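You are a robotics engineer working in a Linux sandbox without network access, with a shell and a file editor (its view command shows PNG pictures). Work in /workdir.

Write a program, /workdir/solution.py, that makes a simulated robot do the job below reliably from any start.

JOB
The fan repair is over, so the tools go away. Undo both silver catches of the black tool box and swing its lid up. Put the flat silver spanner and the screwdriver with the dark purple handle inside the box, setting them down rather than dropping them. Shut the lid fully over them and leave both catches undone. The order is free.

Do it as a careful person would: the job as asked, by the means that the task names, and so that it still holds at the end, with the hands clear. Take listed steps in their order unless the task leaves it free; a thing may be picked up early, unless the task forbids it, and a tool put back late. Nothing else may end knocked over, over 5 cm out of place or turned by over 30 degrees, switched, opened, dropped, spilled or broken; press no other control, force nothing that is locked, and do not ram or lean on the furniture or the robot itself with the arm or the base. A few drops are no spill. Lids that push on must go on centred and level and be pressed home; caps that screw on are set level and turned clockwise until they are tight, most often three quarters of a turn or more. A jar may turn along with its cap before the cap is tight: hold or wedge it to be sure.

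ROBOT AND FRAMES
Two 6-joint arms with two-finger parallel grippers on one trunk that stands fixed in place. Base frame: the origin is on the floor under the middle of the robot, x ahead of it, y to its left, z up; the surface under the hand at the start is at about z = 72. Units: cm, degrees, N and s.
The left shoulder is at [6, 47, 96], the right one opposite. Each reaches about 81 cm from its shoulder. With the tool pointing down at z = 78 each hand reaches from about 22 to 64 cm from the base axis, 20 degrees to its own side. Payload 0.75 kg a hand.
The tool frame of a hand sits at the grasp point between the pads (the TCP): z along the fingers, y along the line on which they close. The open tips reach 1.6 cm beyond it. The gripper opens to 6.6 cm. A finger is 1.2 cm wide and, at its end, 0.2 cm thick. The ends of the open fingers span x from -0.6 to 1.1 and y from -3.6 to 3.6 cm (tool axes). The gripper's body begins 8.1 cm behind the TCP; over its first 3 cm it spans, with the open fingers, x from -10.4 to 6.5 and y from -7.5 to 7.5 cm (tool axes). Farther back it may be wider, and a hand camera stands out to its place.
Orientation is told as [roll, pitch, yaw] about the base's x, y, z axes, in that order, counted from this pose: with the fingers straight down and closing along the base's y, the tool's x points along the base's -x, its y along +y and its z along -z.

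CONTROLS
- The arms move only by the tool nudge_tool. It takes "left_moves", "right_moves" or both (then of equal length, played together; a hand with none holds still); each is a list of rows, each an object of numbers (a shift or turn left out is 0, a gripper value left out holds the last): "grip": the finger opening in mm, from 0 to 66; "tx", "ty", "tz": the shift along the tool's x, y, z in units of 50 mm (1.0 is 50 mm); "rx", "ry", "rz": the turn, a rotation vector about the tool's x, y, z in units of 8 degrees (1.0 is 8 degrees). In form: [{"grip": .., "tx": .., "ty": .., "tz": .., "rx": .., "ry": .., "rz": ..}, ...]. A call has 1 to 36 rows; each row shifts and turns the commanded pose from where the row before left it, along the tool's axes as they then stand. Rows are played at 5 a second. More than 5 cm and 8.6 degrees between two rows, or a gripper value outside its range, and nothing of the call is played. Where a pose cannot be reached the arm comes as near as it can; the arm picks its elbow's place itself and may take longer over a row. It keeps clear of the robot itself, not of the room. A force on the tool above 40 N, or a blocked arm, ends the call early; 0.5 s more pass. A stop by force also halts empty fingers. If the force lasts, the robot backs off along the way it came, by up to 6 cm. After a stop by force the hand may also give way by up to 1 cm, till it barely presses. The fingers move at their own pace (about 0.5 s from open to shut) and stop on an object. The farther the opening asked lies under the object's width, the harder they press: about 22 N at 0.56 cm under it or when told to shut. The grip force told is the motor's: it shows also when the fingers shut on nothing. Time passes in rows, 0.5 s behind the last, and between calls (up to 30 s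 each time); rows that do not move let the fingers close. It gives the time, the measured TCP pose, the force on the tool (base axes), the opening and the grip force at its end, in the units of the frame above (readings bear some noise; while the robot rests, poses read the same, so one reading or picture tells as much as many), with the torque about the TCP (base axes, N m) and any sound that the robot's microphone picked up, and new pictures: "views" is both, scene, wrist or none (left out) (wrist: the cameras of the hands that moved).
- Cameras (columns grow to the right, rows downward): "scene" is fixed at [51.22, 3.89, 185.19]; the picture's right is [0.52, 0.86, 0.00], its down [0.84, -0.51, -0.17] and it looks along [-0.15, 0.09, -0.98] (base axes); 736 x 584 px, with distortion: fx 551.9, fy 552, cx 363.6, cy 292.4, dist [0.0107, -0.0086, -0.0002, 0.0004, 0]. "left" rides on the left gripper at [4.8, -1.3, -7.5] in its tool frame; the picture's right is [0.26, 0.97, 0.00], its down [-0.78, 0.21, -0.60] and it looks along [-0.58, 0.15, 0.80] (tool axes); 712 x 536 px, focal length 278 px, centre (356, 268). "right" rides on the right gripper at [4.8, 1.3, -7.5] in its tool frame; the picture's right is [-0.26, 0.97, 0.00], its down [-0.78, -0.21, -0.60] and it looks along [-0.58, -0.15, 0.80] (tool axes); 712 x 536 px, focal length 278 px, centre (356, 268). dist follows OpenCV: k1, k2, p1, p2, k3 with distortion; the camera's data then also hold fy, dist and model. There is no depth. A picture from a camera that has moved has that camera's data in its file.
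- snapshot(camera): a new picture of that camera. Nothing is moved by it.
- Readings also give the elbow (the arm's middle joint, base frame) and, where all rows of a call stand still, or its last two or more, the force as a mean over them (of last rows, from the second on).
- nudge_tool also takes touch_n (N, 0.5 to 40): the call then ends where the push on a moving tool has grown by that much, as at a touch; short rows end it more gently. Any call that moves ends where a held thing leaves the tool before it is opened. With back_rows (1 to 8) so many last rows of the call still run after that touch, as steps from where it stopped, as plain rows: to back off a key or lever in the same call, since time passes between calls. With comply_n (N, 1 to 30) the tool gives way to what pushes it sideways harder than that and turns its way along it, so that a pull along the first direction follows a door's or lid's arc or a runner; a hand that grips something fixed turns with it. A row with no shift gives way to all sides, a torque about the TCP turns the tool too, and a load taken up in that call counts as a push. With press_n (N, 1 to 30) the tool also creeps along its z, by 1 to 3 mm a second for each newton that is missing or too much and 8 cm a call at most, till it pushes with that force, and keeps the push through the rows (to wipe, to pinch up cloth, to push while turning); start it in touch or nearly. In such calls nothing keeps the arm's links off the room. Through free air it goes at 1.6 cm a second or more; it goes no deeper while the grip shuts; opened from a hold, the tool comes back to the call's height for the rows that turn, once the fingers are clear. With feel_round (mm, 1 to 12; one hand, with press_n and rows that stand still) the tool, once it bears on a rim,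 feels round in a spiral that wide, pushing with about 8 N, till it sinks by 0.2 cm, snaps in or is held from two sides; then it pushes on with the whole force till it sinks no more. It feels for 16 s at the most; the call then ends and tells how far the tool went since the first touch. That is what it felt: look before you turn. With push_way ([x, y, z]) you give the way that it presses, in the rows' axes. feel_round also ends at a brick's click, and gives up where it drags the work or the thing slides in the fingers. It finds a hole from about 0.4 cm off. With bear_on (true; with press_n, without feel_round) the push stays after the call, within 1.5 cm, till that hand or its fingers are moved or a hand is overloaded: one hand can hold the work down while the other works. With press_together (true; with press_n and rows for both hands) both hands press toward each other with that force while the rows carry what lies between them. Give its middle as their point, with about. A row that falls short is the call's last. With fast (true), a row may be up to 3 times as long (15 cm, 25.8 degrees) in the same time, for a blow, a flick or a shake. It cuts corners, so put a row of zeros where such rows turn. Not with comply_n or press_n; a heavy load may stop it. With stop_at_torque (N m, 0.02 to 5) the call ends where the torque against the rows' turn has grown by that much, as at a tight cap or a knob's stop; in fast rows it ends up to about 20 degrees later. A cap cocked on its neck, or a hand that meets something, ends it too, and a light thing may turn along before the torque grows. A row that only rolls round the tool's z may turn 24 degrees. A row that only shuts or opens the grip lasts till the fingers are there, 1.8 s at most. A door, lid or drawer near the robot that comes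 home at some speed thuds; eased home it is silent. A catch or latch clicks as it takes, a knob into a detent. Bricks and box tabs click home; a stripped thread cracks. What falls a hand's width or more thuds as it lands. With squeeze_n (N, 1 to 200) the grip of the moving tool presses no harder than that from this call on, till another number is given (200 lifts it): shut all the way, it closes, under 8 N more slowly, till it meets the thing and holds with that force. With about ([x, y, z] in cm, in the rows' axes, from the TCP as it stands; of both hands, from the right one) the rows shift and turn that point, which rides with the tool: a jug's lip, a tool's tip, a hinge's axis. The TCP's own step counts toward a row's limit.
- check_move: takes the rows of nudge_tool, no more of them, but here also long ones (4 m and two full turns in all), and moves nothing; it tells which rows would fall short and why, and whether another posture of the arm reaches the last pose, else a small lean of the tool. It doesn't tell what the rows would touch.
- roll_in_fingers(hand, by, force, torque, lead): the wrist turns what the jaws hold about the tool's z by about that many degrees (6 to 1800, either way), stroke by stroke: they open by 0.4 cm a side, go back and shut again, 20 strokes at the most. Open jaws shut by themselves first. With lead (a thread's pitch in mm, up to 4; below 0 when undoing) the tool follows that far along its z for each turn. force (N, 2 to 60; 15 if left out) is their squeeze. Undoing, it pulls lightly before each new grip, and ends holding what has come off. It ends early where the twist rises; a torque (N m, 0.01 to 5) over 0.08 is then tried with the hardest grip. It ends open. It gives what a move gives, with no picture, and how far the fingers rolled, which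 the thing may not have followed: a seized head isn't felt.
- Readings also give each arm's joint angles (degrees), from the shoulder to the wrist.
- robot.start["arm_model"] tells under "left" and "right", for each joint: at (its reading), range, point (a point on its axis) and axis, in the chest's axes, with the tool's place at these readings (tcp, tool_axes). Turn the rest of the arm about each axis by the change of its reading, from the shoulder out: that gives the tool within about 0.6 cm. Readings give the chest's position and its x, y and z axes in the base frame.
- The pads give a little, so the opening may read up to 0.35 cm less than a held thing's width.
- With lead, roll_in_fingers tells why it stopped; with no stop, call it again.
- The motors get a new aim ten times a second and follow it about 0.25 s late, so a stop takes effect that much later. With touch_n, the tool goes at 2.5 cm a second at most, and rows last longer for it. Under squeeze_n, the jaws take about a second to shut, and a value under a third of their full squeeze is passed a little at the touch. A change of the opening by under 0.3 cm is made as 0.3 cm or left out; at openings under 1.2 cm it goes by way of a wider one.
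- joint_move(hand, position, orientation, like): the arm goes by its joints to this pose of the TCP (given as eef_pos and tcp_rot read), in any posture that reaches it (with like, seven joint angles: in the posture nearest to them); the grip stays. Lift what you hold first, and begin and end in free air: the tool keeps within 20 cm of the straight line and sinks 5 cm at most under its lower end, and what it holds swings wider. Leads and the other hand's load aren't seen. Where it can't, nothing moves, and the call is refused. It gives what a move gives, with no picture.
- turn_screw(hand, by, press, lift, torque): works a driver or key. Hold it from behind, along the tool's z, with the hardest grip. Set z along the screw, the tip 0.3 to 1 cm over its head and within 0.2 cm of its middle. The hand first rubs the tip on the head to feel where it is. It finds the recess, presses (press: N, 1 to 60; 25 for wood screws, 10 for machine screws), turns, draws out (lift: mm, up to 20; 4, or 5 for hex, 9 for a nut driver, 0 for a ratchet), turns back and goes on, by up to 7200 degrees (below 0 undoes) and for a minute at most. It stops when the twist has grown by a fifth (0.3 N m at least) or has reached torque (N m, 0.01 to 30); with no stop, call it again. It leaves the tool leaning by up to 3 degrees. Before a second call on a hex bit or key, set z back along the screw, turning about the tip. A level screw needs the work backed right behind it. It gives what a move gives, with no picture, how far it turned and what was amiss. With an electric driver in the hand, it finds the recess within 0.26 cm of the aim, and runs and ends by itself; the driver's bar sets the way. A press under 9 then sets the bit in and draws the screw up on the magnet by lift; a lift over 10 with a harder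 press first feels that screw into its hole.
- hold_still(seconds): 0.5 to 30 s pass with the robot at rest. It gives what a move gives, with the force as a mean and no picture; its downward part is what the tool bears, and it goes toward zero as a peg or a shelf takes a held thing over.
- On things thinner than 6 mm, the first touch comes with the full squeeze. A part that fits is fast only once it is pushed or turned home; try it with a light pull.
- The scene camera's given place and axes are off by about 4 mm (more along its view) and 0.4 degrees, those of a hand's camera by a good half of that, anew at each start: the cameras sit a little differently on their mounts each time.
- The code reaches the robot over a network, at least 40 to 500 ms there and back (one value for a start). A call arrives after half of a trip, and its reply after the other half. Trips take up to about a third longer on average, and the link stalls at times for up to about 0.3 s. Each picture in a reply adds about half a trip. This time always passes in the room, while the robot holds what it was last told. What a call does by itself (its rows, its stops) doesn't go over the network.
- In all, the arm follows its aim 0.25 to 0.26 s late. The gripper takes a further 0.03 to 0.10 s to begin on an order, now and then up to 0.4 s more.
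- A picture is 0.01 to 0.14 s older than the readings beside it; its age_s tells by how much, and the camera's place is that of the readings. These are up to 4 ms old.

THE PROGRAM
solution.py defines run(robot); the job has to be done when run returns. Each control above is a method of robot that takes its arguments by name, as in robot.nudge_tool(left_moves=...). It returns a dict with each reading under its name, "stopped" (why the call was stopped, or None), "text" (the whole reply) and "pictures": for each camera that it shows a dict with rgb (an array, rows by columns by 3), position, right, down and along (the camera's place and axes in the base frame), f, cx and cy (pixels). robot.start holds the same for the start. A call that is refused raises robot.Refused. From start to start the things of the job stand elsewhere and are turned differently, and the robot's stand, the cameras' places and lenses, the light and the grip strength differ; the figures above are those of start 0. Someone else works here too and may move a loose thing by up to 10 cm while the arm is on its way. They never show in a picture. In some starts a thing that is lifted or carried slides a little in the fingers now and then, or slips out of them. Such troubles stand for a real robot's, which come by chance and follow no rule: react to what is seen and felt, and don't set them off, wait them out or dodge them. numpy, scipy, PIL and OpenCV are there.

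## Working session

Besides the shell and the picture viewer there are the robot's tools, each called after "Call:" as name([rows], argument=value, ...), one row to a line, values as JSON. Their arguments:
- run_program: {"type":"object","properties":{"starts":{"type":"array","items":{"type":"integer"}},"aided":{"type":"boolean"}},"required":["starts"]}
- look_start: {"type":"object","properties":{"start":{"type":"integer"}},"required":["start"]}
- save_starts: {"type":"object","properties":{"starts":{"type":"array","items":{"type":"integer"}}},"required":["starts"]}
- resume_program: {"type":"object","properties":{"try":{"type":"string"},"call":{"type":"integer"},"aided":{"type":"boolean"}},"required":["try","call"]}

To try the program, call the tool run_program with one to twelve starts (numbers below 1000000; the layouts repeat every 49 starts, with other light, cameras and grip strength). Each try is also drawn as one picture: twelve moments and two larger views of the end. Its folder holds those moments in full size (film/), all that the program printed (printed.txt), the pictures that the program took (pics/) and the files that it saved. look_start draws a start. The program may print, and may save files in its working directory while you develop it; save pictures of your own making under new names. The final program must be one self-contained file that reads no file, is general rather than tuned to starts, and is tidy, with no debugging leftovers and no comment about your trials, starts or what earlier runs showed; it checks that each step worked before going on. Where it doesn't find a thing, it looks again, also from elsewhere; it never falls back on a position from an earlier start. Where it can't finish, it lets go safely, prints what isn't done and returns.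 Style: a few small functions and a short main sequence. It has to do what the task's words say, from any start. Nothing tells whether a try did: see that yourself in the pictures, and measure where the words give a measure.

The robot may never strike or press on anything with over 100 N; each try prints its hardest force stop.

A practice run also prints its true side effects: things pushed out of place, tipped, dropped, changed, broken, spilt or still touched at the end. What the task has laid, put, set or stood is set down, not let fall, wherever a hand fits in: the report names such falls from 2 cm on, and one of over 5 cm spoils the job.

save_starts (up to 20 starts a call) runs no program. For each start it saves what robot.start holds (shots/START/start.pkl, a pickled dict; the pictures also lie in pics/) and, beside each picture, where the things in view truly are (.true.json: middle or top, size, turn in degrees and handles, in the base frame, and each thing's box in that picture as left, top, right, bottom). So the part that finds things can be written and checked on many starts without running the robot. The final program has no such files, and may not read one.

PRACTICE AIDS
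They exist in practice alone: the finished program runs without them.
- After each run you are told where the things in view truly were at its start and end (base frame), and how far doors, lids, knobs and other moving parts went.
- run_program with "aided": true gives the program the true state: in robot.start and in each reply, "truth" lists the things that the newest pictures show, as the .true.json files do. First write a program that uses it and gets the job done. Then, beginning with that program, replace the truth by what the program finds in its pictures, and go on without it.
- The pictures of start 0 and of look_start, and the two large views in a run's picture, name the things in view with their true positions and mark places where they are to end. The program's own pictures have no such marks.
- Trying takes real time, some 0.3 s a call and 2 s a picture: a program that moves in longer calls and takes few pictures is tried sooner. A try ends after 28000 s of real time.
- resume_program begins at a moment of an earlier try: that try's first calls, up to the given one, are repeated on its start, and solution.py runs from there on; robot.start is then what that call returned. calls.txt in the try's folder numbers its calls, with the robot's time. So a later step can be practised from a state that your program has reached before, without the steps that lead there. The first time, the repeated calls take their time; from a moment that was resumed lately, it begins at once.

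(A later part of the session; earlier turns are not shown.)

```bash
cd /workdir; cat src/p3.py src/p4.py src/p45.py
```

```text
# ---------------------------------------------------------------- paths at the box

DOWN = rot(Y, 180)
PAD = shift(0.25, 0, TIP)       # the middle between the fingertips' ends


def box_blocks(box, lid, undone=()):
    """The box's walls, its catches, and its lid with the lip and the handle, as obstacles."""
    blocks = [block(box @ rot(Z, turn), (out - 0.6, -half, TABLE), (out, half, 84.3))
              for turn, out, half in ((0, 10.2, 19.7), (90, 19.7, 10.2), (180, 10.2, 19.7), (270, 19.7, 10.2))]
    for side in (-1, 1):
        far_corner = (15.6, 1.9, 82.5) if side in undone else (12.3, 1.9, 86.5)
        blocks.append(block(box @ shift(y=side * CATCH_SPACING), (10.5, -1.9, 80), far_corner))
    if lid is not None:
        blocks += [block(box @ lid_swing(lid), (-10.2, -19.8, 84.4), (10.2, 19.8, 89.7)),
                   block(box @ lid_swing(lid), (10.2, -13, 84.4), (11.2, 13, 86.5)),
                   block(box @ lid_swing(lid), (-1.1, -8, 89.7), (1.1, 8, 91.7))]
    return blocks


def keyframes(*rows):
    """The columns of a table of key poses, with steps put in between."""
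    return resampled(np.array(rows, float), np.full(len(rows) - 1, 2.0 - 1e-3)).T


# Key places of the fingertips at a catch: out from its pivot, up from it, and how far the hand has straightened.
CATCH_KEYS = np.transpose([(1.2, 8.5, 0), (0.3, 6.6, 0), (-0.1, 5.3, 0), (-0.1, 4.3, 0), (0.2, 3.2, 0), (1.5, 2.7, 0.3),
                           (2.7, 1.9, 0.6), (3.6, 0.5, 1), (3.9, -1.3, 1), (4.1, 1.5, 1), (4.1, 5, 1), (3.5, 9, 1)])


def catch_paths(box, side):
    """Shut fingertips slide down the lid behind a catch's tab and lever it out and down."""
    out, up, late = CATCH_KEYS
    tilt, more, last_lean, roll, twist = choices(range(-30, 31, 10), [0, 4, 8], [-5, 0, 5, 12], [90, -90], [-30, 0, 30])
    lean = (4 + abs(tilt) / 5 + more) * (1 - late) + last_lean * late
    tips = box @ CATCH_PIVOT @ shift(out, side * CATCH_SPACING, up) @ rot(X, tilt) @ rot(Y, lean)
    cost = abs(tilt) / 30 + (8 - more) / 4 + (12 - last_lean) / 20 + abs(twist) / 60
    return tips @ rot(Z, roll + late * twist) @ DOWN @ inverse(PAD), cost.ravel()


# Key poses of the lower fingertip at the lid's front edge:
# lid angle, distance out from the edge and up from it, depth under it, the hand's turn against the lid, finger gap.
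LIFT_BY_LIP = [(0, 4, -0.7, 0, -15, 6.6), (0, -0.2, -0.7, 0, -15, 6.6), (1, -0.2, 0, 0, -22, 6.6),
               (5, -0.3, 0, 0, -28, 6.6)]
SWING_BY_RIM = [(8, -0.3, 0, 1.2, -18, 6.6), (15, -0.3, 0, 1.8, -10, 6.6), (27, -0.3, 0, 2, 5, 6.6),
                (40, -0.1, 0, 2, 22, 6.6), (50, 0.1, 0, 2, 35, 5), (52, 0.5, 1, 2, 42, 0), (57, 0.4, 0.55, 2, 55, 0),
                (62, 0.3, 0.2, 2, 70, 0), *[(angle, -0.1, 0, 2.2, 84, 0) for angle in (67, 80, 92, 104)],
                (104, -2.1, 0, 2.2, 84, 4), (104, -2.1, 0, -3.5, 84, 4)]
LOWER_BY_LIP = [(4, -0.2, 0, 0, -23, 6.6), (1, 0, 0, 0, -22, 6.6), (0, 0.4, -0.3, 0, -20, 6.6),
                (0, 4, -0.3, 0, -20, 6.6)]
RIM_KEYS = {OPEN: keyframes(*LIFT_BY_LIP, *SWING_BY_RIM), SHUT: keyframes(*SWING_BY_RIM[::-1], *LOWER_BY_LIP)}
HANDLE_ANGLES = {OPEN: np.linspace(0, 103, 21), SHUT: np.linspace(103, 0, 21)}


def rim_paths(box, keys):
    """One finger carries the lid by its lip, then by its rim; near upright the jaws pinch its front wall."""
    angle, out, up, depth, turn, gap = keys
    yaw, last_yaw, spot, roll = choices(np.arange(-45, 46, 15), np.arange(-45, 46, 15), [-15, -7, 0, 7, 15], [0, 180])
    cost = abs(yaw) / 45 + abs(last_yaw) / 90 + abs(spot) / 10
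    yaw = yaw + (last_yaw - yaw) * np.minimum(angle / 63, 1)
    along = spot * np.interp(angle, (25, 49), (0, 1))
    touch = box @ lid_swing(angle) @ shift(10.5 + out, along, 84.4 + up) @ rot(Y, turn)
    tips = touch @ shift(0.6 * abs(np.sin(np.radians(yaw))) - depth, 0, gap / 2) @ rot(Z, yaw)
    return tips @ rot(Y, -90) @ rot(Z, 90 + roll) @ inverse(PAD), cost.ravel()


def handle_paths(box, motions):
    """The jaws come down on the carry handle, take it through the motions (box frame) and draw back."""
    tilt, lean, spot, roll = choices(range(-50, 51, 5), range(0, 21, 5), range(-4, 5, 2), [90, -90])
    cost = abs(tilt) / 100 + lean / 15 + abs(spot) / 20
    back = np.r_[4, np.zeros(len(motions)), 4]
    motions = np.concatenate([motions[:1], motions, motions[-1:]])
    sink = 1.1 - 0.6 * abs(np.sin(np.radians(tilt))) - lean / 50
    grasp = box @ motions @ shift(0, spot, 91.2) @ rot(Y, lean) @ shift(z=-sink)
    return grasp @ rot(X, tilt) @ shift(z=back) @ rot(Z, roll) @ DOWN @ inverse(PAD), cost.ravel()


def fork_paths(box, goal):
    """The open jaws straddle the carry handle, twist against it and so slide the box to the goal."""
    share, twist, back = keyframes((0, 60, 5), (0, 60, 0), (0, 33, 0), (0.5, 33, 0), (1, 33, 0), (1, 60, 0), (1, 60, 5))
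    tilt, spot, roll = choices(np.arange(-40, 41, 10), [-2, 0, 2], [0, 180])
    way = 1 if goal[2] > box[2] else -1
    boxes = flat_pose((box + share[:, None] * (goal - box)).T)
    fork = boxes @ shift(0, spot, 91.2) @ rot(Z, -way * twist) @ rot(Y, tilt)
    tips = fork @ shift(z=back + abs(tilt) / 200 - 1.1)
    return tips @ rot(Z, roll) @ DOWN @ inverse(PAD), (abs(tilt) / 40 + abs(spot) / 4).ravel()


def viewpoints(arm, target, blocks, spread, slant, nearest, farthest):
    """Joint poses in free air whose camera sees a place near the target (x, y, z) past the fingers."""
    least, most = (-spread, -spread, 0, 0, nearest, 0), (spread, spread, 360, 1, farthest, 360)
    x, y, around, aslant, away, roll = np.random.default_rng(1).uniform(least, most, (6000, 6)).T
    cameras = shift(*target) @ shift(x, y) @ rot(Z, around) @ rot(Y, 180 - slant * aslant ** 0.5) @ shift(z=-away)
    mount = inverse(arm.tool) @ arm.camera_pose(arm.reading, arm.errors)
    q = joints_for(arm.side, cameras @ rot(Z, roll) @ rot(X, -22) @ inverse(mount))
    return q[clearance(arm.side, q, hand_shape(6.6), blocks) > 2.5]


def lookouts(arm, box, blocks, count=10):
    """A short tour of varied viewpoints round the box."""
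    q = viewpoints(arm, (*box[:2], 89), blocks, 10, 60, 24, 42)
    q = q[q[:, 2] > 42][:4 * count]
    if len(q) < count:
        return []
    gaps = np.linalg.norm((q[:, None] - q) / [0.6, 0.8, 1, 1.2, 1, 2.5], axis=2)
    chosen = [np.linalg.norm(q - arm.joints, axis=1).argmin()]
    while len(chosen) < count:
        chosen.append(gaps[chosen].min(0).argmax())
    tour = [chosen.pop(0)]
    while chosen:
        tour.append(chosen.pop(np.linalg.norm(q[chosen] - q[tour[-1]], axis=1).argmin()))
    return q[tour]


# ---------------------------------------------------------------- finding the tools

CELL = 0.25
SEEN = 0.42     # the least score of a tool that is really there


def silver(red, green, blue):
    return (red + green + blue) / 3 - 2 * np.maximum(red - blue - 0.15, 0)


def scarlet(red, green, blue):
    return red - np.maximum(green, blue)


def purple(red, green, blue):
    return 6 * np.minimum((red + blue) / 2 - green, 0.3 - (red - green) / 2)


class Tool:
    """A tool along its own x. Stripes (colour, from, to, width) tell its look, balls (x, radius) its shape."""

    def __init__(self, name, height, width, balance, rolls, stripes, balls):
        self.name, self.height, self.width, self.balance, self.stripes = name, height, width, balance, stripes
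        self.opening, self.rolls = width + 1.8, rolls
        self.shape = np.array([(x, 0, 0, radius) for x, radius in balls])
        self.spot, self.level = None, TABLE     # where it was last seen, as x, y, heading, and the height under it
        self.stowed, self.misses = False, 0

    def held_by(self, arm):
        return arm.holding and abs(arm.gap - self.width) < 0.75

    def seen_at(self, spot):
        """A tool that looks the same from both ends keeps the heading it had."""
        if self.spot is not None and not self.balance and abs(wrapped(spot[2] - self.spot[2])) > 90:
            spot = spot + (0, 0, 180)
        self.spot = spot

    @property
    def rest(self):
        return flat_pose(self.spot) @ shift(z=self.level)

    @property
    def finger_room(self):
        """The space that the open fingers need, as an obstacle."""
        reach = self.opening / 2 + 1
        return block(self.rest @ shift(self.balance), (-2, -reach, 0), (2, reach, 5))

    def balls_in(self, frame):
        return place(inverse(frame) @ self.rest @ shift(z=self.height), self.shape[:, :3])


def rolls_up_to(most, step, cost):
    """Sideways tilts of the hand, each with its cost."""
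    return [(roll, cost * (roll / most) ** 2) for roll in range(-most, most + 1, step)]


def tools_to_put_away():
    spanner = Tool("spanner", height=0.4, width=1.5, balance=0.0, rolls=rolls_up_to(9, 3, 12),
                   stripes=[(silver, x, x + 4.5, 1.5) for x in (-6.9, -2.4, 2.1)],
                   balls=[(-7.5, 1.2), (-5, 0.8), (-2.5, 0.8), (0, 0.8), (2.5, 0.8), (5, 0.9), (7.2, 1.5)])
    screwdriver = Tool("screwdriver", height=1.4, width=2.6, balance=-4.5, rolls=rolls_up_to(40, 5, 1.5),
                       stripes=[(purple, -9, -3.5, 2.6), (scarlet, -0.7, 2, 1.3)],
                       balls=[(-8.3, 1.4), (-6, 1.4), (-4, 1.4), (-2, 1.1), (1, 0.7), (4, 0.4), (7, 0.4), (9.3, 0.4)])
    return [spanner, screwdriver]


def top_view(view, frame, reach):
    """Log colours of a square of the frame's xy plane, rows along its y."""
    x, y = np.meshgrid(*[np.arange(-reach, reach + CELL / 2, CELL)] * 2)
    pixels = view.pixels(place(frame, np.stack([x, y, 0 * x], -1)))
    return np.array([view.sample(view.logs[..., channel], pixels) for channel in range(3)])


def find_tool(view, tool, near=(45, 0), reach=66):
    """The likeliest (x, y, heading) of a lying tool, and how well its stripes stand out from both their sides.

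    In a search round the tool's last spot, a fainter match is enough at that very spot."""
    logs = top_view(view, shift(*near[:2], tool.level + tool.height), reach)
    maps = {colour: colour(*logs) for colour, *_ in tool.stripes}
    maps = {colour: np.fmax(values, np.nanmedian(values)) for colour, values in maps.items()}
    middle, best = reach / CELL, (0.0, None)
    favour = np.where(np.hypot(*np.indices(logs[0].shape) - middle) < 3 / CELL * (near is tool.spot), 1.6, 1)
    for heading in range(0, 360, 3):
        turn = cv2.getRotationMatrix2D((middle, middle), heading, 1)
        turned_maps = {colour: cv2.warpAffine(values, turn, values.shape, borderMode=cv2.BORDER_REPLICATE)
                       for colour, values in maps.items()}
        score = favour ** len(tool.stripes)
        for colour, start, end, width in tool.stripes:
            mean = cv2.blur(turned_maps[colour], (round((end - start) / CELL) | 1, round(0.85 * width / CELL) | 1))
            sides = np.maximum(*(np.roll(mean, round(side * (width / 2 + 1.7) / CELL), 0) for side in (-1, 1)))
            score = score * np.roll(np.maximum(mean - sides, 0), -round((start + end) / 2 / CELL), 1)
        _, top, _, cell = cv2.minMaxLoc(score)
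        x, y, _ = place(flat_pose((*near[:2], heading)), [(*CELL * (np.array(cell) - middle), 0)])[0]
        if top > best[0] and 17 < x < 70 and -56 < y < 62:
            best = top, np.array([x, y, heading])
    return best[1], best[0] ** (1 / len(tool.stripes))


# ---------------------------------------------------------------- paths at the tools

HOLDS = np.transpose(grid(np.arange(-40, 41, 10), [0, 180]))      # the hand's lean along a tool, and its flip
FLOOR = TABLE + 0.4     # inside the box
SET_ASIDE_COST = 4


class Surface:
    """A level surface, the resting poses that are to be tried on it, and the things that lie there."""
    REACH = 55

    def __init__(self, frame, rests, tools):
        self.frame, self.rests, self.tools = frame, rests, tools
        self.eye, self.room = np.array([0, 0, 100]), np.full((1, 1), 10.0)

    def cells(self, points):
        """Where points of the surface's frame show on it from the camera, as (column, row) of its map."""
        behind = self.eye + (points - self.eye) * self.eye[Z] / (self.eye[Z] - points[..., 2:])
        return (behind[..., :2] + self.REACH) / CELL

    def lookup(self, image, points):
        return map_coordinates(image, np.moveaxis(self.cells(points), -1, 0)[::-1], order=1, mode="nearest")

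    def hidden_by(self, corners):
        """A map of what a body with these corners hides from the camera."""
        hull = cv2.convexHull(np.int32(self.cells(place(inverse(self.frame), corners))))
        return cv2.fillConvexPoly(np.zeros([round(2 * self.REACH / CELL) + 1] * 2, np.uint8), hull, 1)

    def map_things(self, view, screen, grain, known):
        """Map the room round what the screen hides and all that stands out from the grain, but for the known tools."""
        to_surface, logs = inverse(self.frame), top_view(view, self.frame, self.REACH)
        self.eye, light = place(to_surface, view.pose[None, :3, 3])[0], logs.mean(0)
        spots = place(to_surface, self.rests[:, :3, 3])
        usual = [np.nanmedian(self.lookup(channel, spots)) for channel in logs - light]
        odd = ~(np.linalg.norm(logs - light - np.reshape(usual, (3, 1, 1)), axis=0) < 0.2)
        for band, kind, size, least in ((light, cv2.MORPH_TOPHAT, 17, 0.4), (light, cv2.MORPH_BLACKHAT, 17, 0.4),
                                        (logs[0], cv2.MORPH_TOPHAT, 7, grain)):
            odd |= cv2.morphologyEx(np.nan_to_num(band), kind, np.ones((size, size))) > least
        odd = cv2.morphologyEx(np.uint8(odd), cv2.MORPH_OPEN, np.ones((2, 2)))
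        for tool in known:
            cv2.polylines(odd, [np.int32(self.cells(tool.balls_in(self.frame)))], False, 0, round(4 / CELL))
        self.room = CELL * cv2.distanceTransform(1 - (odd | self.hidden_by(screen)), cv2.DIST_L2, 5)

    def crowding(self, poses, shape):
        """How deep a shape at these poses reaches into other things; it counts less high up and on a flat tool."""
        points, size = place(inverse(self.frame) @ poses, shape[:, :3]), shape[:, 3] + 0.8
        likely = np.clip(1.6 - (points[..., Z] - shape[:, 3]) / 6, 0, 1)
        depth = likely * np.maximum(size - self.lookup(self.room, points), 0)
        for tool in self.tools:
            gaps = np.linalg.norm(points[..., None, :] - tool.balls_in(self.frame), axis=-1) - tool.shape[:, 3]
            depth += tool.height ** 2 * np.maximum(size - gaps.min(-1), 0)
        return depth.sum(-1)

    def free_rests(self, tool, blocks, most_crowding):
        """The resting poses in which the tool fits between the obstacles and the other things."""
        poses = self.rests @ shift(z=tool.height)
        room = (distance(blocks, place(poses, tool.shape[:, :3])) - tool.shape[:, 3]).min(-1)
        return self.rests[(room > 1) & (self.crowding(poses, tool.shape) < most_crowding)]


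def across_grain(view):
    """The heading across the table's grain, away from the robot."""
    slope_y, slope_x = np.gradient(cv2.GaussianBlur(top_view(view, shift(50, 10, TABLE), 30).mean(0), (0, 0), 1))
    return np.angle(np.nanmean(np.exp(2j * np.arctan2(slope_y, slope_x))), deg=True) / 2


def way_to_edge(view, frame):
    """How far the table is seen to go on along the frame's x: up to the first long and clear step in colour."""
    red, green, blue = top_view(view, frame, 30)[..., round(30 / CELL):]
    bands = np.nan_to_num([green, 3 * (red - green), 3 * (green - blue)])
    bands = np.array([cv2.blur(band, (2, 21)) for band in bands])
    steps = np.linalg.norm(bands[..., 5:] - bands[..., :-5], axis=0) + np.isnan(green[:, 5:])
    return CELL * np.r_[np.median(steps, axis=0) > 0.11, True].argmax()


def hand_paths(tool, rests, hold, roll):
    """The hand comes down to a tool that rests at these poses, at last along its fingers, till a tip bears."""
    lean, flip = hold
    (lean_sin, roll_sin), (lean_cos, roll_cos) = np.sin(np.radians([lean, roll])), np.cos(np.radians([lean, roll]))
    sink = ((tool.height - (tool.width / 2 + 0.2) * abs(roll_sin)) / roll_cos - 0.6 * abs(lean_sin)) / lean_cos
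    grasp = shift(tool.balance, 0, tool.height) @ rot(X, roll) @ rot(Y, lean) @ rot(Z, flip) @ shift(z=-sink)
    up = np.array([13, 9, 6, 2.5, 0])
    sideways = -np.clip(up, 0, 1.3) * roll_sin / roll_cos
    return rests[..., None, :, :] @ (shift(0, sideways, up) @ grasp @ DOWN @ inverse(PAD))


def held_shape(tool, hold):
    """The tool's balls in the frame of the hand that holds it."""
    in_hand = inverse(hand_paths(tool, np.eye(4), hold, 0)[-1]) @ shift(z=tool.height)
    return np.c_[place(in_hand, tool.shape[:, :3]), tool.shape[:, 3]]


class Handling:
    """What it costs to take a tool up or set it down, for each arm, hold and resting pose, at the best roll."""

    def __init__(self, arms, tool, rests, rolls, blocks, room, surface=None):
        self.rests = rests
        costs = np.full((len(arms), len(HOLDS), len(rests), len(rolls)), np.inf)
        hand, body = hand_shape(tool.opening), hand_shape(0, 0)
        for (i, hold), (j, (roll, cost)) in itertools.product(enumerate(HOLDS), enumerate(rolls)):
            if (place(hand_paths(tool, np.eye(4), hold, roll)[-1], body[:, :3])[:, Z] - body[:, 3]).min() > 1.7:
                paths, shape = hand_paths(tool, rests, hold, roll), np.vstack([hand, held_shape(tool, hold)])
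                costs[:, i, :, j] = [path_costs(arm, paths, shape, blocks, room) for arm in arms]
                costs[:, i, :, j] += (hold[0] / 30) ** 2 + cost
                if surface:
                    reached = np.isfinite(costs[:, i, :, j]).any(0)
                    costs[:, i, reached, j] += surface.crowding(paths[reached, -1], hand) / 2
        if surface:
            costs += 1.5 * surface.crowding(rests @ shift(z=tool.height), tool.shape)[:, None]
        self.costs, self.rolls = costs.min(-1), np.array(rolls)[costs.argmin(-1), 0]
```

```bash
cd /workdir; cat src/p5.py
```

```text
# ---------------------------------------------------------------- the job

class Bench:
    """The robot and what it knows of the box."""

    def __init__(self, robot):
        self.robot, self.arms = robot, [Arm(robot, "left"), Arm(robot, "right")]
        self.scene_pose, self.shut_top, self.undone_looks, self.table_rests = None, None, None, None
        self.box, self.home, self.lid, self.undone = None, None, SHUT, []
        self.tools = tools_to_put_away()

    def blocks(self, clutter=3.5, with_lid=True, box=None):
        blocks = ROBOT + WALLS + table_top(clutter)
        if self.box is None:
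            return blocks + table_top(22)
        frame = flat_pose(self.box if box is None else box)
        return blocks + box_blocks(frame, self.lid if with_lid else None, self.undone)

    def plan(self, paths, gap, box=None, lid=True):
        """The best of these paths (tool poses, costs) at the box; the fingertips are free to touch."""
        return best_path(self.arms, *paths, hand_shape(gap, 2), self.blocks(with_lid=lid, box=box))

    def park(self, but=None):
        for arm in self.arms:
            if arm is not but and abs(arm.joints - PARKED).max() > 10:
                travel(arm, PARKED, self.blocks())

    def move(self, arm, goal, grip=None, **options):
        """Take one arm to a joint pose, with the other one out of its way."""
        self.park(but=arm)
        travel(arm, goal, self.blocks(), grip, **options)

    def scene(self):
        view = View(self.robot.snapshot(camera="scene")["pictures"]["scene"])
        view.pose = view.told if self.scene_pose is None else self.scene_pose
        return view

    def look(self):
        """With the arms out of the way, find the box anew and see whether its lid is open. Gives the picture."""
        self.park()
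        for _ in range(3):
            view = self.scene()
            box, share = find_box(view, SHUT, self.box, 12, 36)
            lid = SHUT if np.nanmean(abs(lid_top(view, box) - self.shut_top)) < 0.2 else OPEN
            if lid == OPEN:
                box, share = find_box(view, OPEN, self.box, 12, 36)
            if share > 0.45:
                self.box, self.lid = box, lid
                return view
        raise Unfinished("the tool box is lost from sight")

    def box_stayed(self, within):
        return corner_shift(find_box(self.scene(), self.lid, self.box, 12, 30)[0], self.box) < within

    def approach(self, planner, grip):
        """Bring an arm to the start of the planner's path; plan anew if the box has been moved meanwhile."""
        trusted = False
        for _ in range(4):
            _, arm, path = planner()
            if arm is None:
                raise Unfinished("the tool box is out of reach")
            self.move(arm, path[0], grip)
            if trusted or self.box_stayed(1.2):
                arm.settle(path[0], 0.3)
                return arm, path
            before = self.box
            self.look()
            trusted, self.home = corner_shift(before, self.box) < 0.5, self.home + self.box - before
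        raise Unfinished("the tool box does not stay in its place")


def corner_shift(first, second):
    corners = [(10, 20, 0), (-10, -20, 0), (10, -20, 0)]
    return np.linalg.norm(place(flat_pose(first), corners) - place(flat_pose(second), corners), axis=1).max()


def survey(bench):
    """Find the box, tell its front from its back, and calibrate arms and cameras on it."""
    for _ in range(3):
        bench.park()
        bench.box, share = find_box(bench.scene(), SHUT, (50, -5, 180), 30, 90)
        if share < 0.3:
            continue
        views = []
        for arm in bench.arms:
            for q in lookouts(arm, bench.box, bench.blocks(20)):
                travel(arm, q, bench.blocks(12), 6.6, views="wrist")
                views.append(View(arm.reply["pictures"][arm.hand], arm))
            travel(arm, PARKED, bench.blocks(12))
        if not bench.box_stayed(1.8):
            continue
        scene = bench.scene()
        box, miss = calibrate(bench.arms, views, scene, bench.box)
        if miss < 1.5:
            box[2] -= 180 * (catch_shine(views, box) < 0.25)
            bench.box, bench.home, bench.scene_pose, bench.shut_top = box, box, scene.pose, lid_top(scene, box)
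            return
    raise Unfinished("the tool box was not found")


def slide_plan(bench, goal):
    return bench.plan(fork_paths(bench.box, goal), 6.6)


def slide_box(bench, goal):
    arm, path = bench.approach(lambda: slide_plan(bench, goal), 6.6)
    arm.follow(path[1:], pace=0.8, free=False)
    bench.look()


def catch_plan(bench, side, box):
    return bench.plan(catch_paths(flat_pose(box), side), 0, box)


def has_room(bench, box):
    """Whether the box would be clear of the robot and of the tools on the table at this place."""
    things = [tool.balls_in(np.eye(4)) for tool in bench.tools if not tool.stowed]
    things += [(18, y, TABLE) for y in range(-60, 60)]
    return distance([block(flat_pose(box), (-10, -19.5, 0), (10, 19.5, 90))], np.vstack(things)).min() > 1.5


def reachable_place(bench, works):
    """A free place for the box near its own at which a step works."""
    moves = np.transpose(grid(np.arange(0, -13, -2), np.arange(-8, 9, 2), np.arange(-30, 31, 5)))
    for move in sorted(moves, key=lambda step: abs(step) @ (4, 6, 1)):
        goal = bench.home + move + (-0.7, 0, 4 * np.sign(move[2]))
        if has_room(bench, goal) and works(bench.home + move):
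            return goal
    raise Unfinished("there is no place for the box that is well within reach")


def bring_in_reach(bench, works):
    """Slide the box until a step works. The jaws have play, so what the box falls short by is added to the aim."""
    extra = np.zeros(3)
    for _ in range(6):
        if works(bench.box):
            return
        goal = reachable_place(bench, works)
        slide_box(bench, goal + extra)
        extra += 0.7 * np.clip(goal - bench.box, (-1.5, -1.5, -8), (1.5, 1.5, 8))
    raise Unfinished("the tool box could not be slid within reach")


def undo_catch(bench, side):
    for _ in range(5):
        bring_in_reach(bench, lambda box: catch_plan(bench, side, box)[1])
        arm, path = bench.approach(lambda: catch_plan(bench, side, bench.box), 0)
        arm.follow(path[:2], pace=1)
        arm.settle(path[1])
        arm.heard = ""
        if not arm.follow(path[2:], pace=0.6, free=False):
            arm.follow(path[-3:], pace=1, free=False)
        bench.undone += [side] * ("click" in arm.heard)
        bench.look()
        if side in bench.undone:
            return
    raise Unfinished("a catch did not come undone")


def return_box(bench):
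    """Slide the box back if the work has shifted it; the jaws may only reach it twisted the other way."""
    for _ in range(3):
        off = bench.box - bench.home
        goals = [bench.home] * bool(np.linalg.norm(off / (2.5, 2.5, 10)) > 1)
        goals += [bench.home + (0, 0, off[2] + np.sign(off[2]))] * bool(np.hypot(*off[:2]) > 3 and abs(off[2]) < 15)
        goals = [goal for goal in goals if slide_plan(bench, goal)[1]]
        if goals:
            slide_box(bench, goals[0])


def lid_pace(angles):
    """The lid goes slowly where it is nearly shut."""
    return np.interp(angles, (6, 16), (0.25, 0.9))


def handle_plan(bench, goal, box):
    """A stretched arm is avoided here: it gives no way to the hinge, and its friction reads as a large force."""
    tools, cost = handle_paths(flat_pose(box), lid_swing(HANDLE_ANGLES[goal]))
    elbows = np.array([joints_for(arm.side, tools[:, 1:-1])[..., 2].min(1) for arm in bench.arms])
    return bench.plan((tools, cost + np.fmax(6.5 - elbows / 10, 0) ** 2), 5.5, box, lid=False)


def rim_plan(bench, goal, box):
    return bench.plan(rim_paths(flat_pose(box), RIM_KEYS[goal]), 6.6, box, lid=False)


def lid_in_reach(bench, box):
    return handle_plan(bench, OPEN, box)[1] or rim_plan(bench, OPEN, box)[1]


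def swing_by_handle(bench, goal):
    arm, path = bench.approach(lambda: handle_plan(bench, goal, bench.box), 5.5)
    arm.follow(path[1:2], pace=1)
    arm.settle(path[1], 0.2)
    arm.follow(path[1:2], 0, free=False)
    swung = 1.4 < arm.gap < 3.2 and arm.follow(path[1:-1], pace=lid_pace(HANDLE_ANGLES[goal]), free=False)
    arm.jams += [arm.tool] * (not swung)
    arm.follow([arm.joints], 5.5, free=False)
    arm.follow([min(path[0], path[-1], key=arm.short_of)], pace=1)


def swing_by_rim(bench, goal):
    angles, *_, gaps = RIM_KEYS[goal]
    arm, path = bench.approach(lambda: rim_plan(bench, goal, bench.box), gaps[0])
    if not arm.follow(path[1:], gaps[1:], lid_pace(angles[1:]), free=False):
        arm.jams.append(arm.tool)


def swing_lid(bench, goal):
    """Open or shut the lid: by the carry handle if an arm can follow it all the way, else by the rim."""
    bench.look()
    for _ in range(5):
        if bench.lid != goal:
            if goal == OPEN:
                bring_in_reach(bench, lambda box: lid_in_reach(bench, box))
            swing = swing_by_handle if handle_plan(bench, goal, bench.box)[1] else swing_by_rim
            swing(bench, goal)
            bench.lid = goal
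            bench.look()
    if bench.lid != goal:
        raise Unfinished("the lid did not follow")
```

```bash
cd /workdir; cat src/p6.py src/p7.py
```

```text
def hand_view(bench, arm, target, pose):
    """A picture of a place from above, taken from as close to a joint pose as may be; nothing if out of reach."""
    q = viewpoints(arm, (*target[:2], TABLE), bench.blocks(), 1, 25, 23, 32)
    if not len(q):
        return None
    bench.move(arm, q[np.linalg.norm(q - pose, axis=1).argmin()], 6.6, views="wrist")
    return View(arm.reply["pictures"][arm.hand], arm)


def shows(view, tool, *where):
    """Note the tool's spot if the picture shows it."""
    spot, score = find_tool(view, tool, *where) if view else (None, 0)
    if score > SEEN:
        tool.seen_at(spot)
    return score > SEEN


def peer(bench, arm, tool, near, pose):
    return shows(hand_view(bench, arm, near, pose), tool, near, 22)


def locate(bench, tool):
    """Find a tool in the scene picture, or else with the hands' cameras.

    Gives the scene picture, or nothing if the open lid may be hiding the tool."""
    view = bench.look()
    if shows(view, tool):
        return view
    places = [bench.box, *itertools.product((28, 42, 56), range(-30, 56, 14))]
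    for near in places if tool.spot is None else [tool.spot] + places:
        if any(peer(bench, arm, tool, near, arm.joints) for arm in bench.arms[::1 if near[1] > 0 else -1]):
            return bench.look()
    if bench.lid == SHUT:
        raise Unfinished(f"the {tool.name} was not found")
    return None


def find_tools(bench):
    for tool in bench.tools:
        view = locate(bench, tool)
    bench.table_rests = table_rests(bench, view)


def lies_inside(bench, tool):
    return bench.lid == OPEN and (abs(tool.balls_in(flat_pose(bench.box))[:, :2]) < (10.2, 19.7)).all()


def lid_corners(bench, lid):
    return place(flat_pose(bench.box) @ lid_swing(lid), np.transpose(grid([-10.5, 10.5], [-20, 20], [84.4, 89])))


def table_rests(bench, view):
    """Resting poses round the box and the tools, out to the table's front edge and left end, which follow its grain."""
    axes, stretch = rot(Z, across_grain(view)), [(-4, 0, 0), (4, 0, 0)]
    known = np.vstack([place(flat_pose(bench.box), np.transpose(grid([-9, 9], [-19, 19], [0]))),
                       *(place(tool.rest, stretch) for tool in bench.tools)]) @ axes[:3, :3]
    (front, right, _), (_, left, _) = known.min(0), known.max(0)
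    front += 4 - way_to_edge(view, axes @ shift(front + 2, (left + right) / 2, TABLE) @ rot(Z, 180))
    left += max(way_to_edge(view, axes @ shift(front + 28, left, TABLE) @ rot(Z, 90)) - 10, 0)
    rests = flat_pose(grid(np.arange(22, 60, 2), np.arange(-50, 50, 2), np.arange(0, 360, 20))) @ shift(z=TABLE)
    depth, side, _ = place(inverse(axes) @ rests, stretch).T
    return rests[((depth > front) & (side > right) & (side < left)).all(0)]


def table_surface(bench, view, others):
    beside_box = (abs(place(inverse(flat_pose(bench.box)), bench.table_rests[:, :3, 3]))[:, :2] > (13, 23)).any(1)
    table = Surface(shift(40, 0, TABLE), bench.table_rests[beside_box], others)
    table.map_things(view, lid_corners(bench, bench.lid), 0.14, others)
    return table


def box_surface(bench, view, others):
    """The floor of the box; what lies on it shows only while the lid is open."""
    frame = flat_pose(bench.box) @ shift(z=FLOOR)
    rests = frame @ flat_pose(grid(np.arange(-6, 6.1), np.arange(-12, 12.1, 1.5), np.arange(0, 360, 15)))
    floor = Surface(frame, rests, others)
    if bench.lid == OPEN:
        floor.map_things(view, lid_corners(bench, OPEN), 0.5, bench.tools)
    return floor


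def next_carry(bench, tool, view):
    """The first of the easiest series of carries into the box, if any, and whether to do it while the box is shut.

    A tool is set aside on the table first where that brings it into the other arm's reach, or out of the way of the
    lid or a catch. A carry is (arm, hold, roll, next resting pose, roll there)."""
    arms, here = bench.arms, tool.rest[None]
    others = [other for other in bench.tools if other is not tool]
    floor, opened = box_surface(bench, view, others), box_blocks(flat_pose(bench.box), OPEN, (-1, 1))
    inside = floor.free_rests(tool, opened, np.inf)
    put = Handling(arms, tool, inside, rolls_up_to(30, 10, 1.5), ROBOT + opened, 0.3, floor)
    now = later = bench.blocks(-5)
    if bench.lid == SHUT:       # the box may shift while it is opened, most of all towards its front
        later = ROBOT + WALLS + [(pose, half + 1) for pose, half in opened]
        later += box_blocks(flat_pose(bench.box) @ shift(1.8), None, (-1, 1))
    take = Handling(arms, tool, here, tool.rolls, later, 0.3, floor if tool.level == FLOOR else None)
    costs, early = take.costs + put.costs, False
    table = table_surface(bench, view, others)
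    rests = table.free_rests(tool, now + [other.finger_room for other in others], 0.3)
    if costs.min() > 2 * SET_ASIDE_COST and len(rests) and tool.level == TABLE:
        rolls = [roll for roll in tool.rolls if roll[0] in (-15, 0, 15)]
        first = Handling(arms, tool, here, tool.rolls, now, 0.3)
        aside = Handling(arms, tool, rests, rolls_up_to(10, 10, 1.5), now, 0.8, table)
        soon = Handling(arms, tool, rests, rolls, now, 0.8, table).costs
        again = Handling(arms, tool, rests, rolls, later, 0.8, table).costs
        hidden = table.lookup(table.hidden_by(lid_corners(bench, OPEN)), place(inverse(table.frame), rests[:, :3, 3]))
        onward = SET_ASIDE_COST + 6.0 * hidden + (again + put.costs.min(-1, keepdims=True)).min((0, 1))
        twice = SET_ASIDE_COST + (soon + (aside.costs + onward).min(-1, keepdims=True)).min((0, 1))
        detours = first.costs + aside.costs + np.minimum(onward, twice)
        if detours.min() < costs.min():
            early = detours.min() + SET_ASIDE_COST < np.where(hidden, np.inf, take.costs + again + onward).min()
            take, put, costs = first, aside, detours
    if not np.isfinite(costs).any():
        return None, False
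    best = hand, hold, rest = np.unravel_index(costs.argmin(), costs.shape)
    return (arms[hand], HOLDS[hold], take.rolls[hand, hold, 0], put.rests[rest], put.rolls[best]), early


def come_down(arm, path, within, depths=(0.3,)):
    """Lower the hand, to these depths beyond the path's end, until it bears. Tells whether that is near the end."""
    if arm.follow(path[1:-1], pace=1.5) and arm.short_of(path[-2]) < 1.3:
        arm.settle(path[-2], 0.15)
        for goal in (raised(path[-1], path, -depth) for depth in depths):
            if not arm.follow([goal], pace=0.5, free=False) or (arm.tool - link_poses(arm.side, goal)[2])[Z, 3] > 0.35:
                break
        if arm.short_of(path[-1]) < within:
            return True
    arm.jams.append(arm.tool)
    return False


def go_up(arm, path):
    arm.follow(path[-2::-1] if arm.short_of(path[-1]) < 3 else path[:1], pace=1.2)


def raised(q, path, height):
    """A joint pose moved back along the last stretch of a hand's path."""
    return q + height / 2.5 * (path[-2] - path[-1])


def take_up(bench, arm, tool, path):
    """Tells whether the tool is held. Level jaws ease off the table before they shut; tilted jaws sink as they shut."""
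    bench.move(arm, path[0], tool.opening)
    deeper = 0.15 * min(tool.misses, 2)
    if come_down(arm, path, 1.15, np.add((0.3, 0.6, 0.9), deeper)):
        grasp = raised(arm.joints, path, 0.1 - deeper / 2 - 1.1 * abs(arm.tool[Z, Y]))
        arm.follow([grasp], free=False)
        if arm.short_of(grasp) > 0.25:
            arm.follow([grasp])
        arm.follow([grasp], 0, free=False)
        if arm.gap > 0.3 and not tool.held_by(arm):
            arm.follow([grasp], arm.gap + 1, free=False)
    go_up(arm, path)
    tool.misses = 0 if tool.held_by(arm) else tool.misses + 1
    return tool.held_by(arm)


def set_down(bench, arm, tool, hold, path, anyhow=False):
    """Tells whether the tool was let go at the path's end; anyhow lets go also where the hand is stopped above it."""
    bench.move(arm, path[0], load=[held_shape(tool, hold)])
    down = tool.held_by(arm) and (come_down(arm, path, 2.2) or anyhow)
    if down:
        arm.follow([arm.joints], tool.opening, pace=0.3, free=False)
    down = down or not arm.holding and arm.short_of(path[-1]) < 3.2
    go_up(arm, path)
    return down


def aimed_path(bench, tool, sure, arm, hold, roll):
    """The hand's path to a tool, refined with its camera as far as is in reach.

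    Nothing if the camera does not show the tool at its spot, unless that is sure enough without."""
    def path_to(rest):
        return joints_for(arm.side, hand_paths(tool, rest, hold, roll))

    spot, planned = tool.spot, tool.rest
    if not peer(bench, arm, tool, spot, path_to(planned)[0]) or step_size(inverse(planned) @ tool.rest) > 2.5:
        tool.spot = spot
        if not sure:
            return None
    paths = (path_to(planned @ fraction(inverse(planned) @ tool.rest, share)) for share in np.linspace(1, 0, 6))
    return next(path for path in paths if not np.isnan(path).any())


def carry(bench, tool, source, arm, hold, rest, roll):
    """Take a tool up and set it down at rest; if that fails, it is taken back. Then look where the hand left it.

    Gives a new scene picture if the tool is seen there."""
    if not take_up(bench, arm, tool, source):
        return None
    try:
        laid = set_down(bench, arm, tool, hold, joints_for(arm.side, hand_paths(tool, rest, hold, roll)))
    finally:
        if tool.held_by(arm):
            set_down(bench, arm, tool, hold, source, anyhow=True)
    left = arm.parted_at @ inverse(hand_paths(tool, np.eye(4), hold, roll)[-1])
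    tool.spot = np.r_[left[:2, 3], angle_of(left[1, 0], left[0, 0])]
    seen, view = peer(bench, arm, tool, tool.spot, arm.joints), bench.look()
    if not seen:
        shows(view, tool)
    tool.stowed = laid and lies_inside(bench, tool)
    return view if seen else None


def advance(bench, tool):
    """Bring a tool into the open box; while that is shut, to a place from which it can go in. Tells whether it did.

    A tool that has slipped into the box is taken up again and laid on a free place."""
    before, view = None, None
    for _ in range(12):
        view = not tool.stowed and (view or locate(bench, tool))
        tool.level = FLOOR if lies_inside(bench, tool) else TABLE
        if not view or tool.level == FLOOR and tool.misses > 2:
            break
        step, early = next_carry(bench, tool, view)
        if not step:
            break
        if bench.lid == SHUT and not early:
            return True
        arm, hold, roll, *goal = step
        sure, before = before is not None and corner_shift(before, tool.spot) < 2, tool.spot
        source = aimed_path(bench, tool, sure, arm, hold, roll)
        if source is None:
            view = None
        elif clearance(arm.side, source, hand_shape(tool.opening), bench.blocks(-5)).min() > -0.2:    # or plan anew
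            view = carry(bench, tool, source, arm, hold, *goal)
    if not tool.stowed and lies_inside(bench, tool):
        print(f"Not done: the {tool.name} slipped into the box and could not be laid down anew.")
        tool.stowed = True
    return tool.stowed


def advance_tools(bench):
    """Gives the tools that are stuck. The first one gets a second turn, as the other may have been in its way."""
    stuck = [tool for tool in bench.tools if not advance(bench, tool)]
    return [tool for tool in stuck if tool is bench.tools[-1] or not advance(bench, tool)]


def make_room(bench, tool):
    """Slide the shut box away from the robot until that opens a way into it for the tool. Tells whether it did."""
    front = flat_pose(bench.home)[:3, X]
    for away, turn in ((5, 0), (3, -12), (3, 12)):
        view, trial = bench.look(), copy.copy(bench)
        trial.box = bench.home + away * np.sign(front[X]) * front + (0, 0, turn)
        slides = has_room(bench, trial.box) and slide_plan(bench, trial.box)[1]
        if slides and lid_in_reach(bench, trial.box) and next_carry(trial, tool, view)[0]:
            slide_box(bench, trial.box)
            if next_carry(bench, tool, bench.look())[0]:
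                return True
    return False


def undo_catches(bench):
    for side in sorted((-1, 1), key=lambda side: catch_plan(bench, side, bench.box)[0]):
        undo_catch(bench, side)
    return_box(bench)
    bench.undone_looks = catch_looks(bench.look(), bench.box)


def open_lid(bench, stuck=()):
    if any(make_room(bench, tool) for tool in stuck or advance_tools(bench)) or stuck:
        advance_tools(bench)
    swing_lid(bench, OPEN)


def put_tools_in(bench):
    """If the open lid hides a tool or bars the way to it, the lid is shut once more while the tool is moved."""
    stuck = advance_tools(bench)
    if stuck:
        swing_lid(bench, SHUT)
        open_lid(bench, stuck)
        for tool in advance_tools(bench):
            raise Unfinished(f"the {tool.name} could not be brought into the box")


def shut_lid(bench):
    """A catch that no longer looks as it did when undone is pushed down again."""
    swing_lid(bench, SHUT)
    changes = abs(catch_looks(bench.look(), bench.box) - bench.undone_looks).mean(1)
    for side in itertools.compress((-1, 1), changes > 0.25):
        undo_catch(bench, side)
    return_box(bench)


def let_go(arm):
    """Open the hand; what it still holds is lowered first, until it touches down."""
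    if arm.holding:
        down = joints_for(arm.side, shift(z=np.linspace(0, TABLE + TIP - arm.tool[Z, 3], 12)) @ arm.tool)
        arm.follow([arm.joints, *down[~np.isnan(down[:, 0])]], pace=1.5, free=False, touch_n=20)
    arm.follow([arm.joints], max(arm.gap, 4), free=False)


def withdraw(bench):
    for arm in bench.arms:
        try:
            let_go(arm)
            travel(arm, PARKED, bench.blocks())
        except (Unfinished, bench.robot.Refused) as trouble:
            print(f"The {arm.hand} hand is not clear: {trouble}")


STEPS = [("find the box", survey), ("find the tools", find_tools), ("clear the tools out of the way", advance_tools),
         ("undo the catches", undo_catches), ("open the lid", open_lid), ("put the tools in", put_tools_in),
         ("shut the lid", shut_lid)]


def run(robot):
    bench = Bench(robot)
    for done, (_, step) in enumerate(STEPS):
        try:
            step(bench)
        except Exception as trouble:
            print(f"Stopped: {trouble}. Not done: {', '.join(name for name, _ in STEPS[done:])}.")
            withdraw(bench)
            return
    print("Both tools are in the box, the lid is shut and the catches are undone.")
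```

```bash
cd /workdir; ls runs/054_start229 runs/054_start229/pics | head -100; cat runs/054_start229/printed.txt; cut -c1-200 runs/054_start229/calls.txt | sed -n 95,135p
```

```text
runs/054_start229:
calls.txt
film
film.png
pics
printed.txt
solution.py

runs/054_start229/pics:
000_left.json
000_left.png
000_right.json
000_right.png
000_scene.json
000_scene.png
004_scene.json
004_scene.png
005_left.json
005_left.png
007_left.json
007_left.png
008_left.json
008_left.png
010_left.json
010_left.png
011_left.json
011_left.png
013_left.json
013_left.png
014_left.json
014_left.png
018_left.json
018_left.png
019_left.json
019_left.png
021_left.json
021_left.png
025_right.json
025_right.png
026_right.json
026_right.png
028_right.json
028_right.png
029_right.json
029_right.png
031_right.json
031_right.png
033_right.json
033_right.png
035_right.json
035_right.png
036_right.json
036_right.png
038_right.json
038_right.png
040_right.json
040_right.png
044_scene.json
044_scene.png
045_scene.json
045_scene.png
046_scene.json
046_scene.png
047_scene.json
047_scene.png
048_scene.json
048_scene.png
049_scene.json
049_scene.png
050_right.json
050_right.png
067_right.json
067_right.png
069_scene.json
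069_scene.png
072_scene.json
072_scene.png
081_scene.json
081_scene.png
083_scene.json
083_scene.png
091_scene.json
091_scene.png
092_scene.json
092_scene.png
093_scene.json
093_scene.png
094_scene.json
094_scene.png
095_scene.json
095_scene.png
097_scene.json
097_scene.png
107_scene.json
107_scene.png
108_scene.json
108_scene.png
109_left.json
109_left.png
121_scene.json
Stopped: the spanner could not be brought into the box. Not done: put the tools in, shut the lid.
95 343.2 s snapshot
96 348.2 s nudge_tool
97 352.5 s nudge_tool
98 357.5 s nudge_tool
99 362.6 s nudge_tool
100 369.8 s nudge_tool
101 377.2 s nudge_tool
102 380.8 s nudge_tool
103 384.5 s nudge_tool
104 384.6 s snapshot
105 398.2 s snapshot
106 408.9 s nudge_tool
107 410.6 s nudge_tool
108 413.0 s nudge_tool
109 414.2 s nudge_tool
110 415.4 s nudge_tool
111 417.6 s nudge_tool
112 418.9 s nudge_tool
113 420.1 s nudge_tool
114 421.3 s nudge_tool
115 424.5 s nudge_tool
116 428.1 s nudge_tool
117 430.7 s nudge_tool
118 431.9 s nudge_tool
119 433.1 s nudge_tool
120 434.3 s nudge_tool
121 436.6 s nudge_tool
122 438.8 s nudge_tool
123 442.0 s nudge_tool
124 443.4 s nudge_tool
125 449.2 s nudge_tool
126 449.3 s snapshot
127 449.7 s snapshot
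128 454.7 s nudge_tool
129 458.8 s nudge_tool
130 458.9 s snapshot
131 472.2 s snapshot
132 479.2 s nudge_tool
133 479.3 s snapshot
134 480.7 s nudge_tool
135 488.1 s nudge_tool
```

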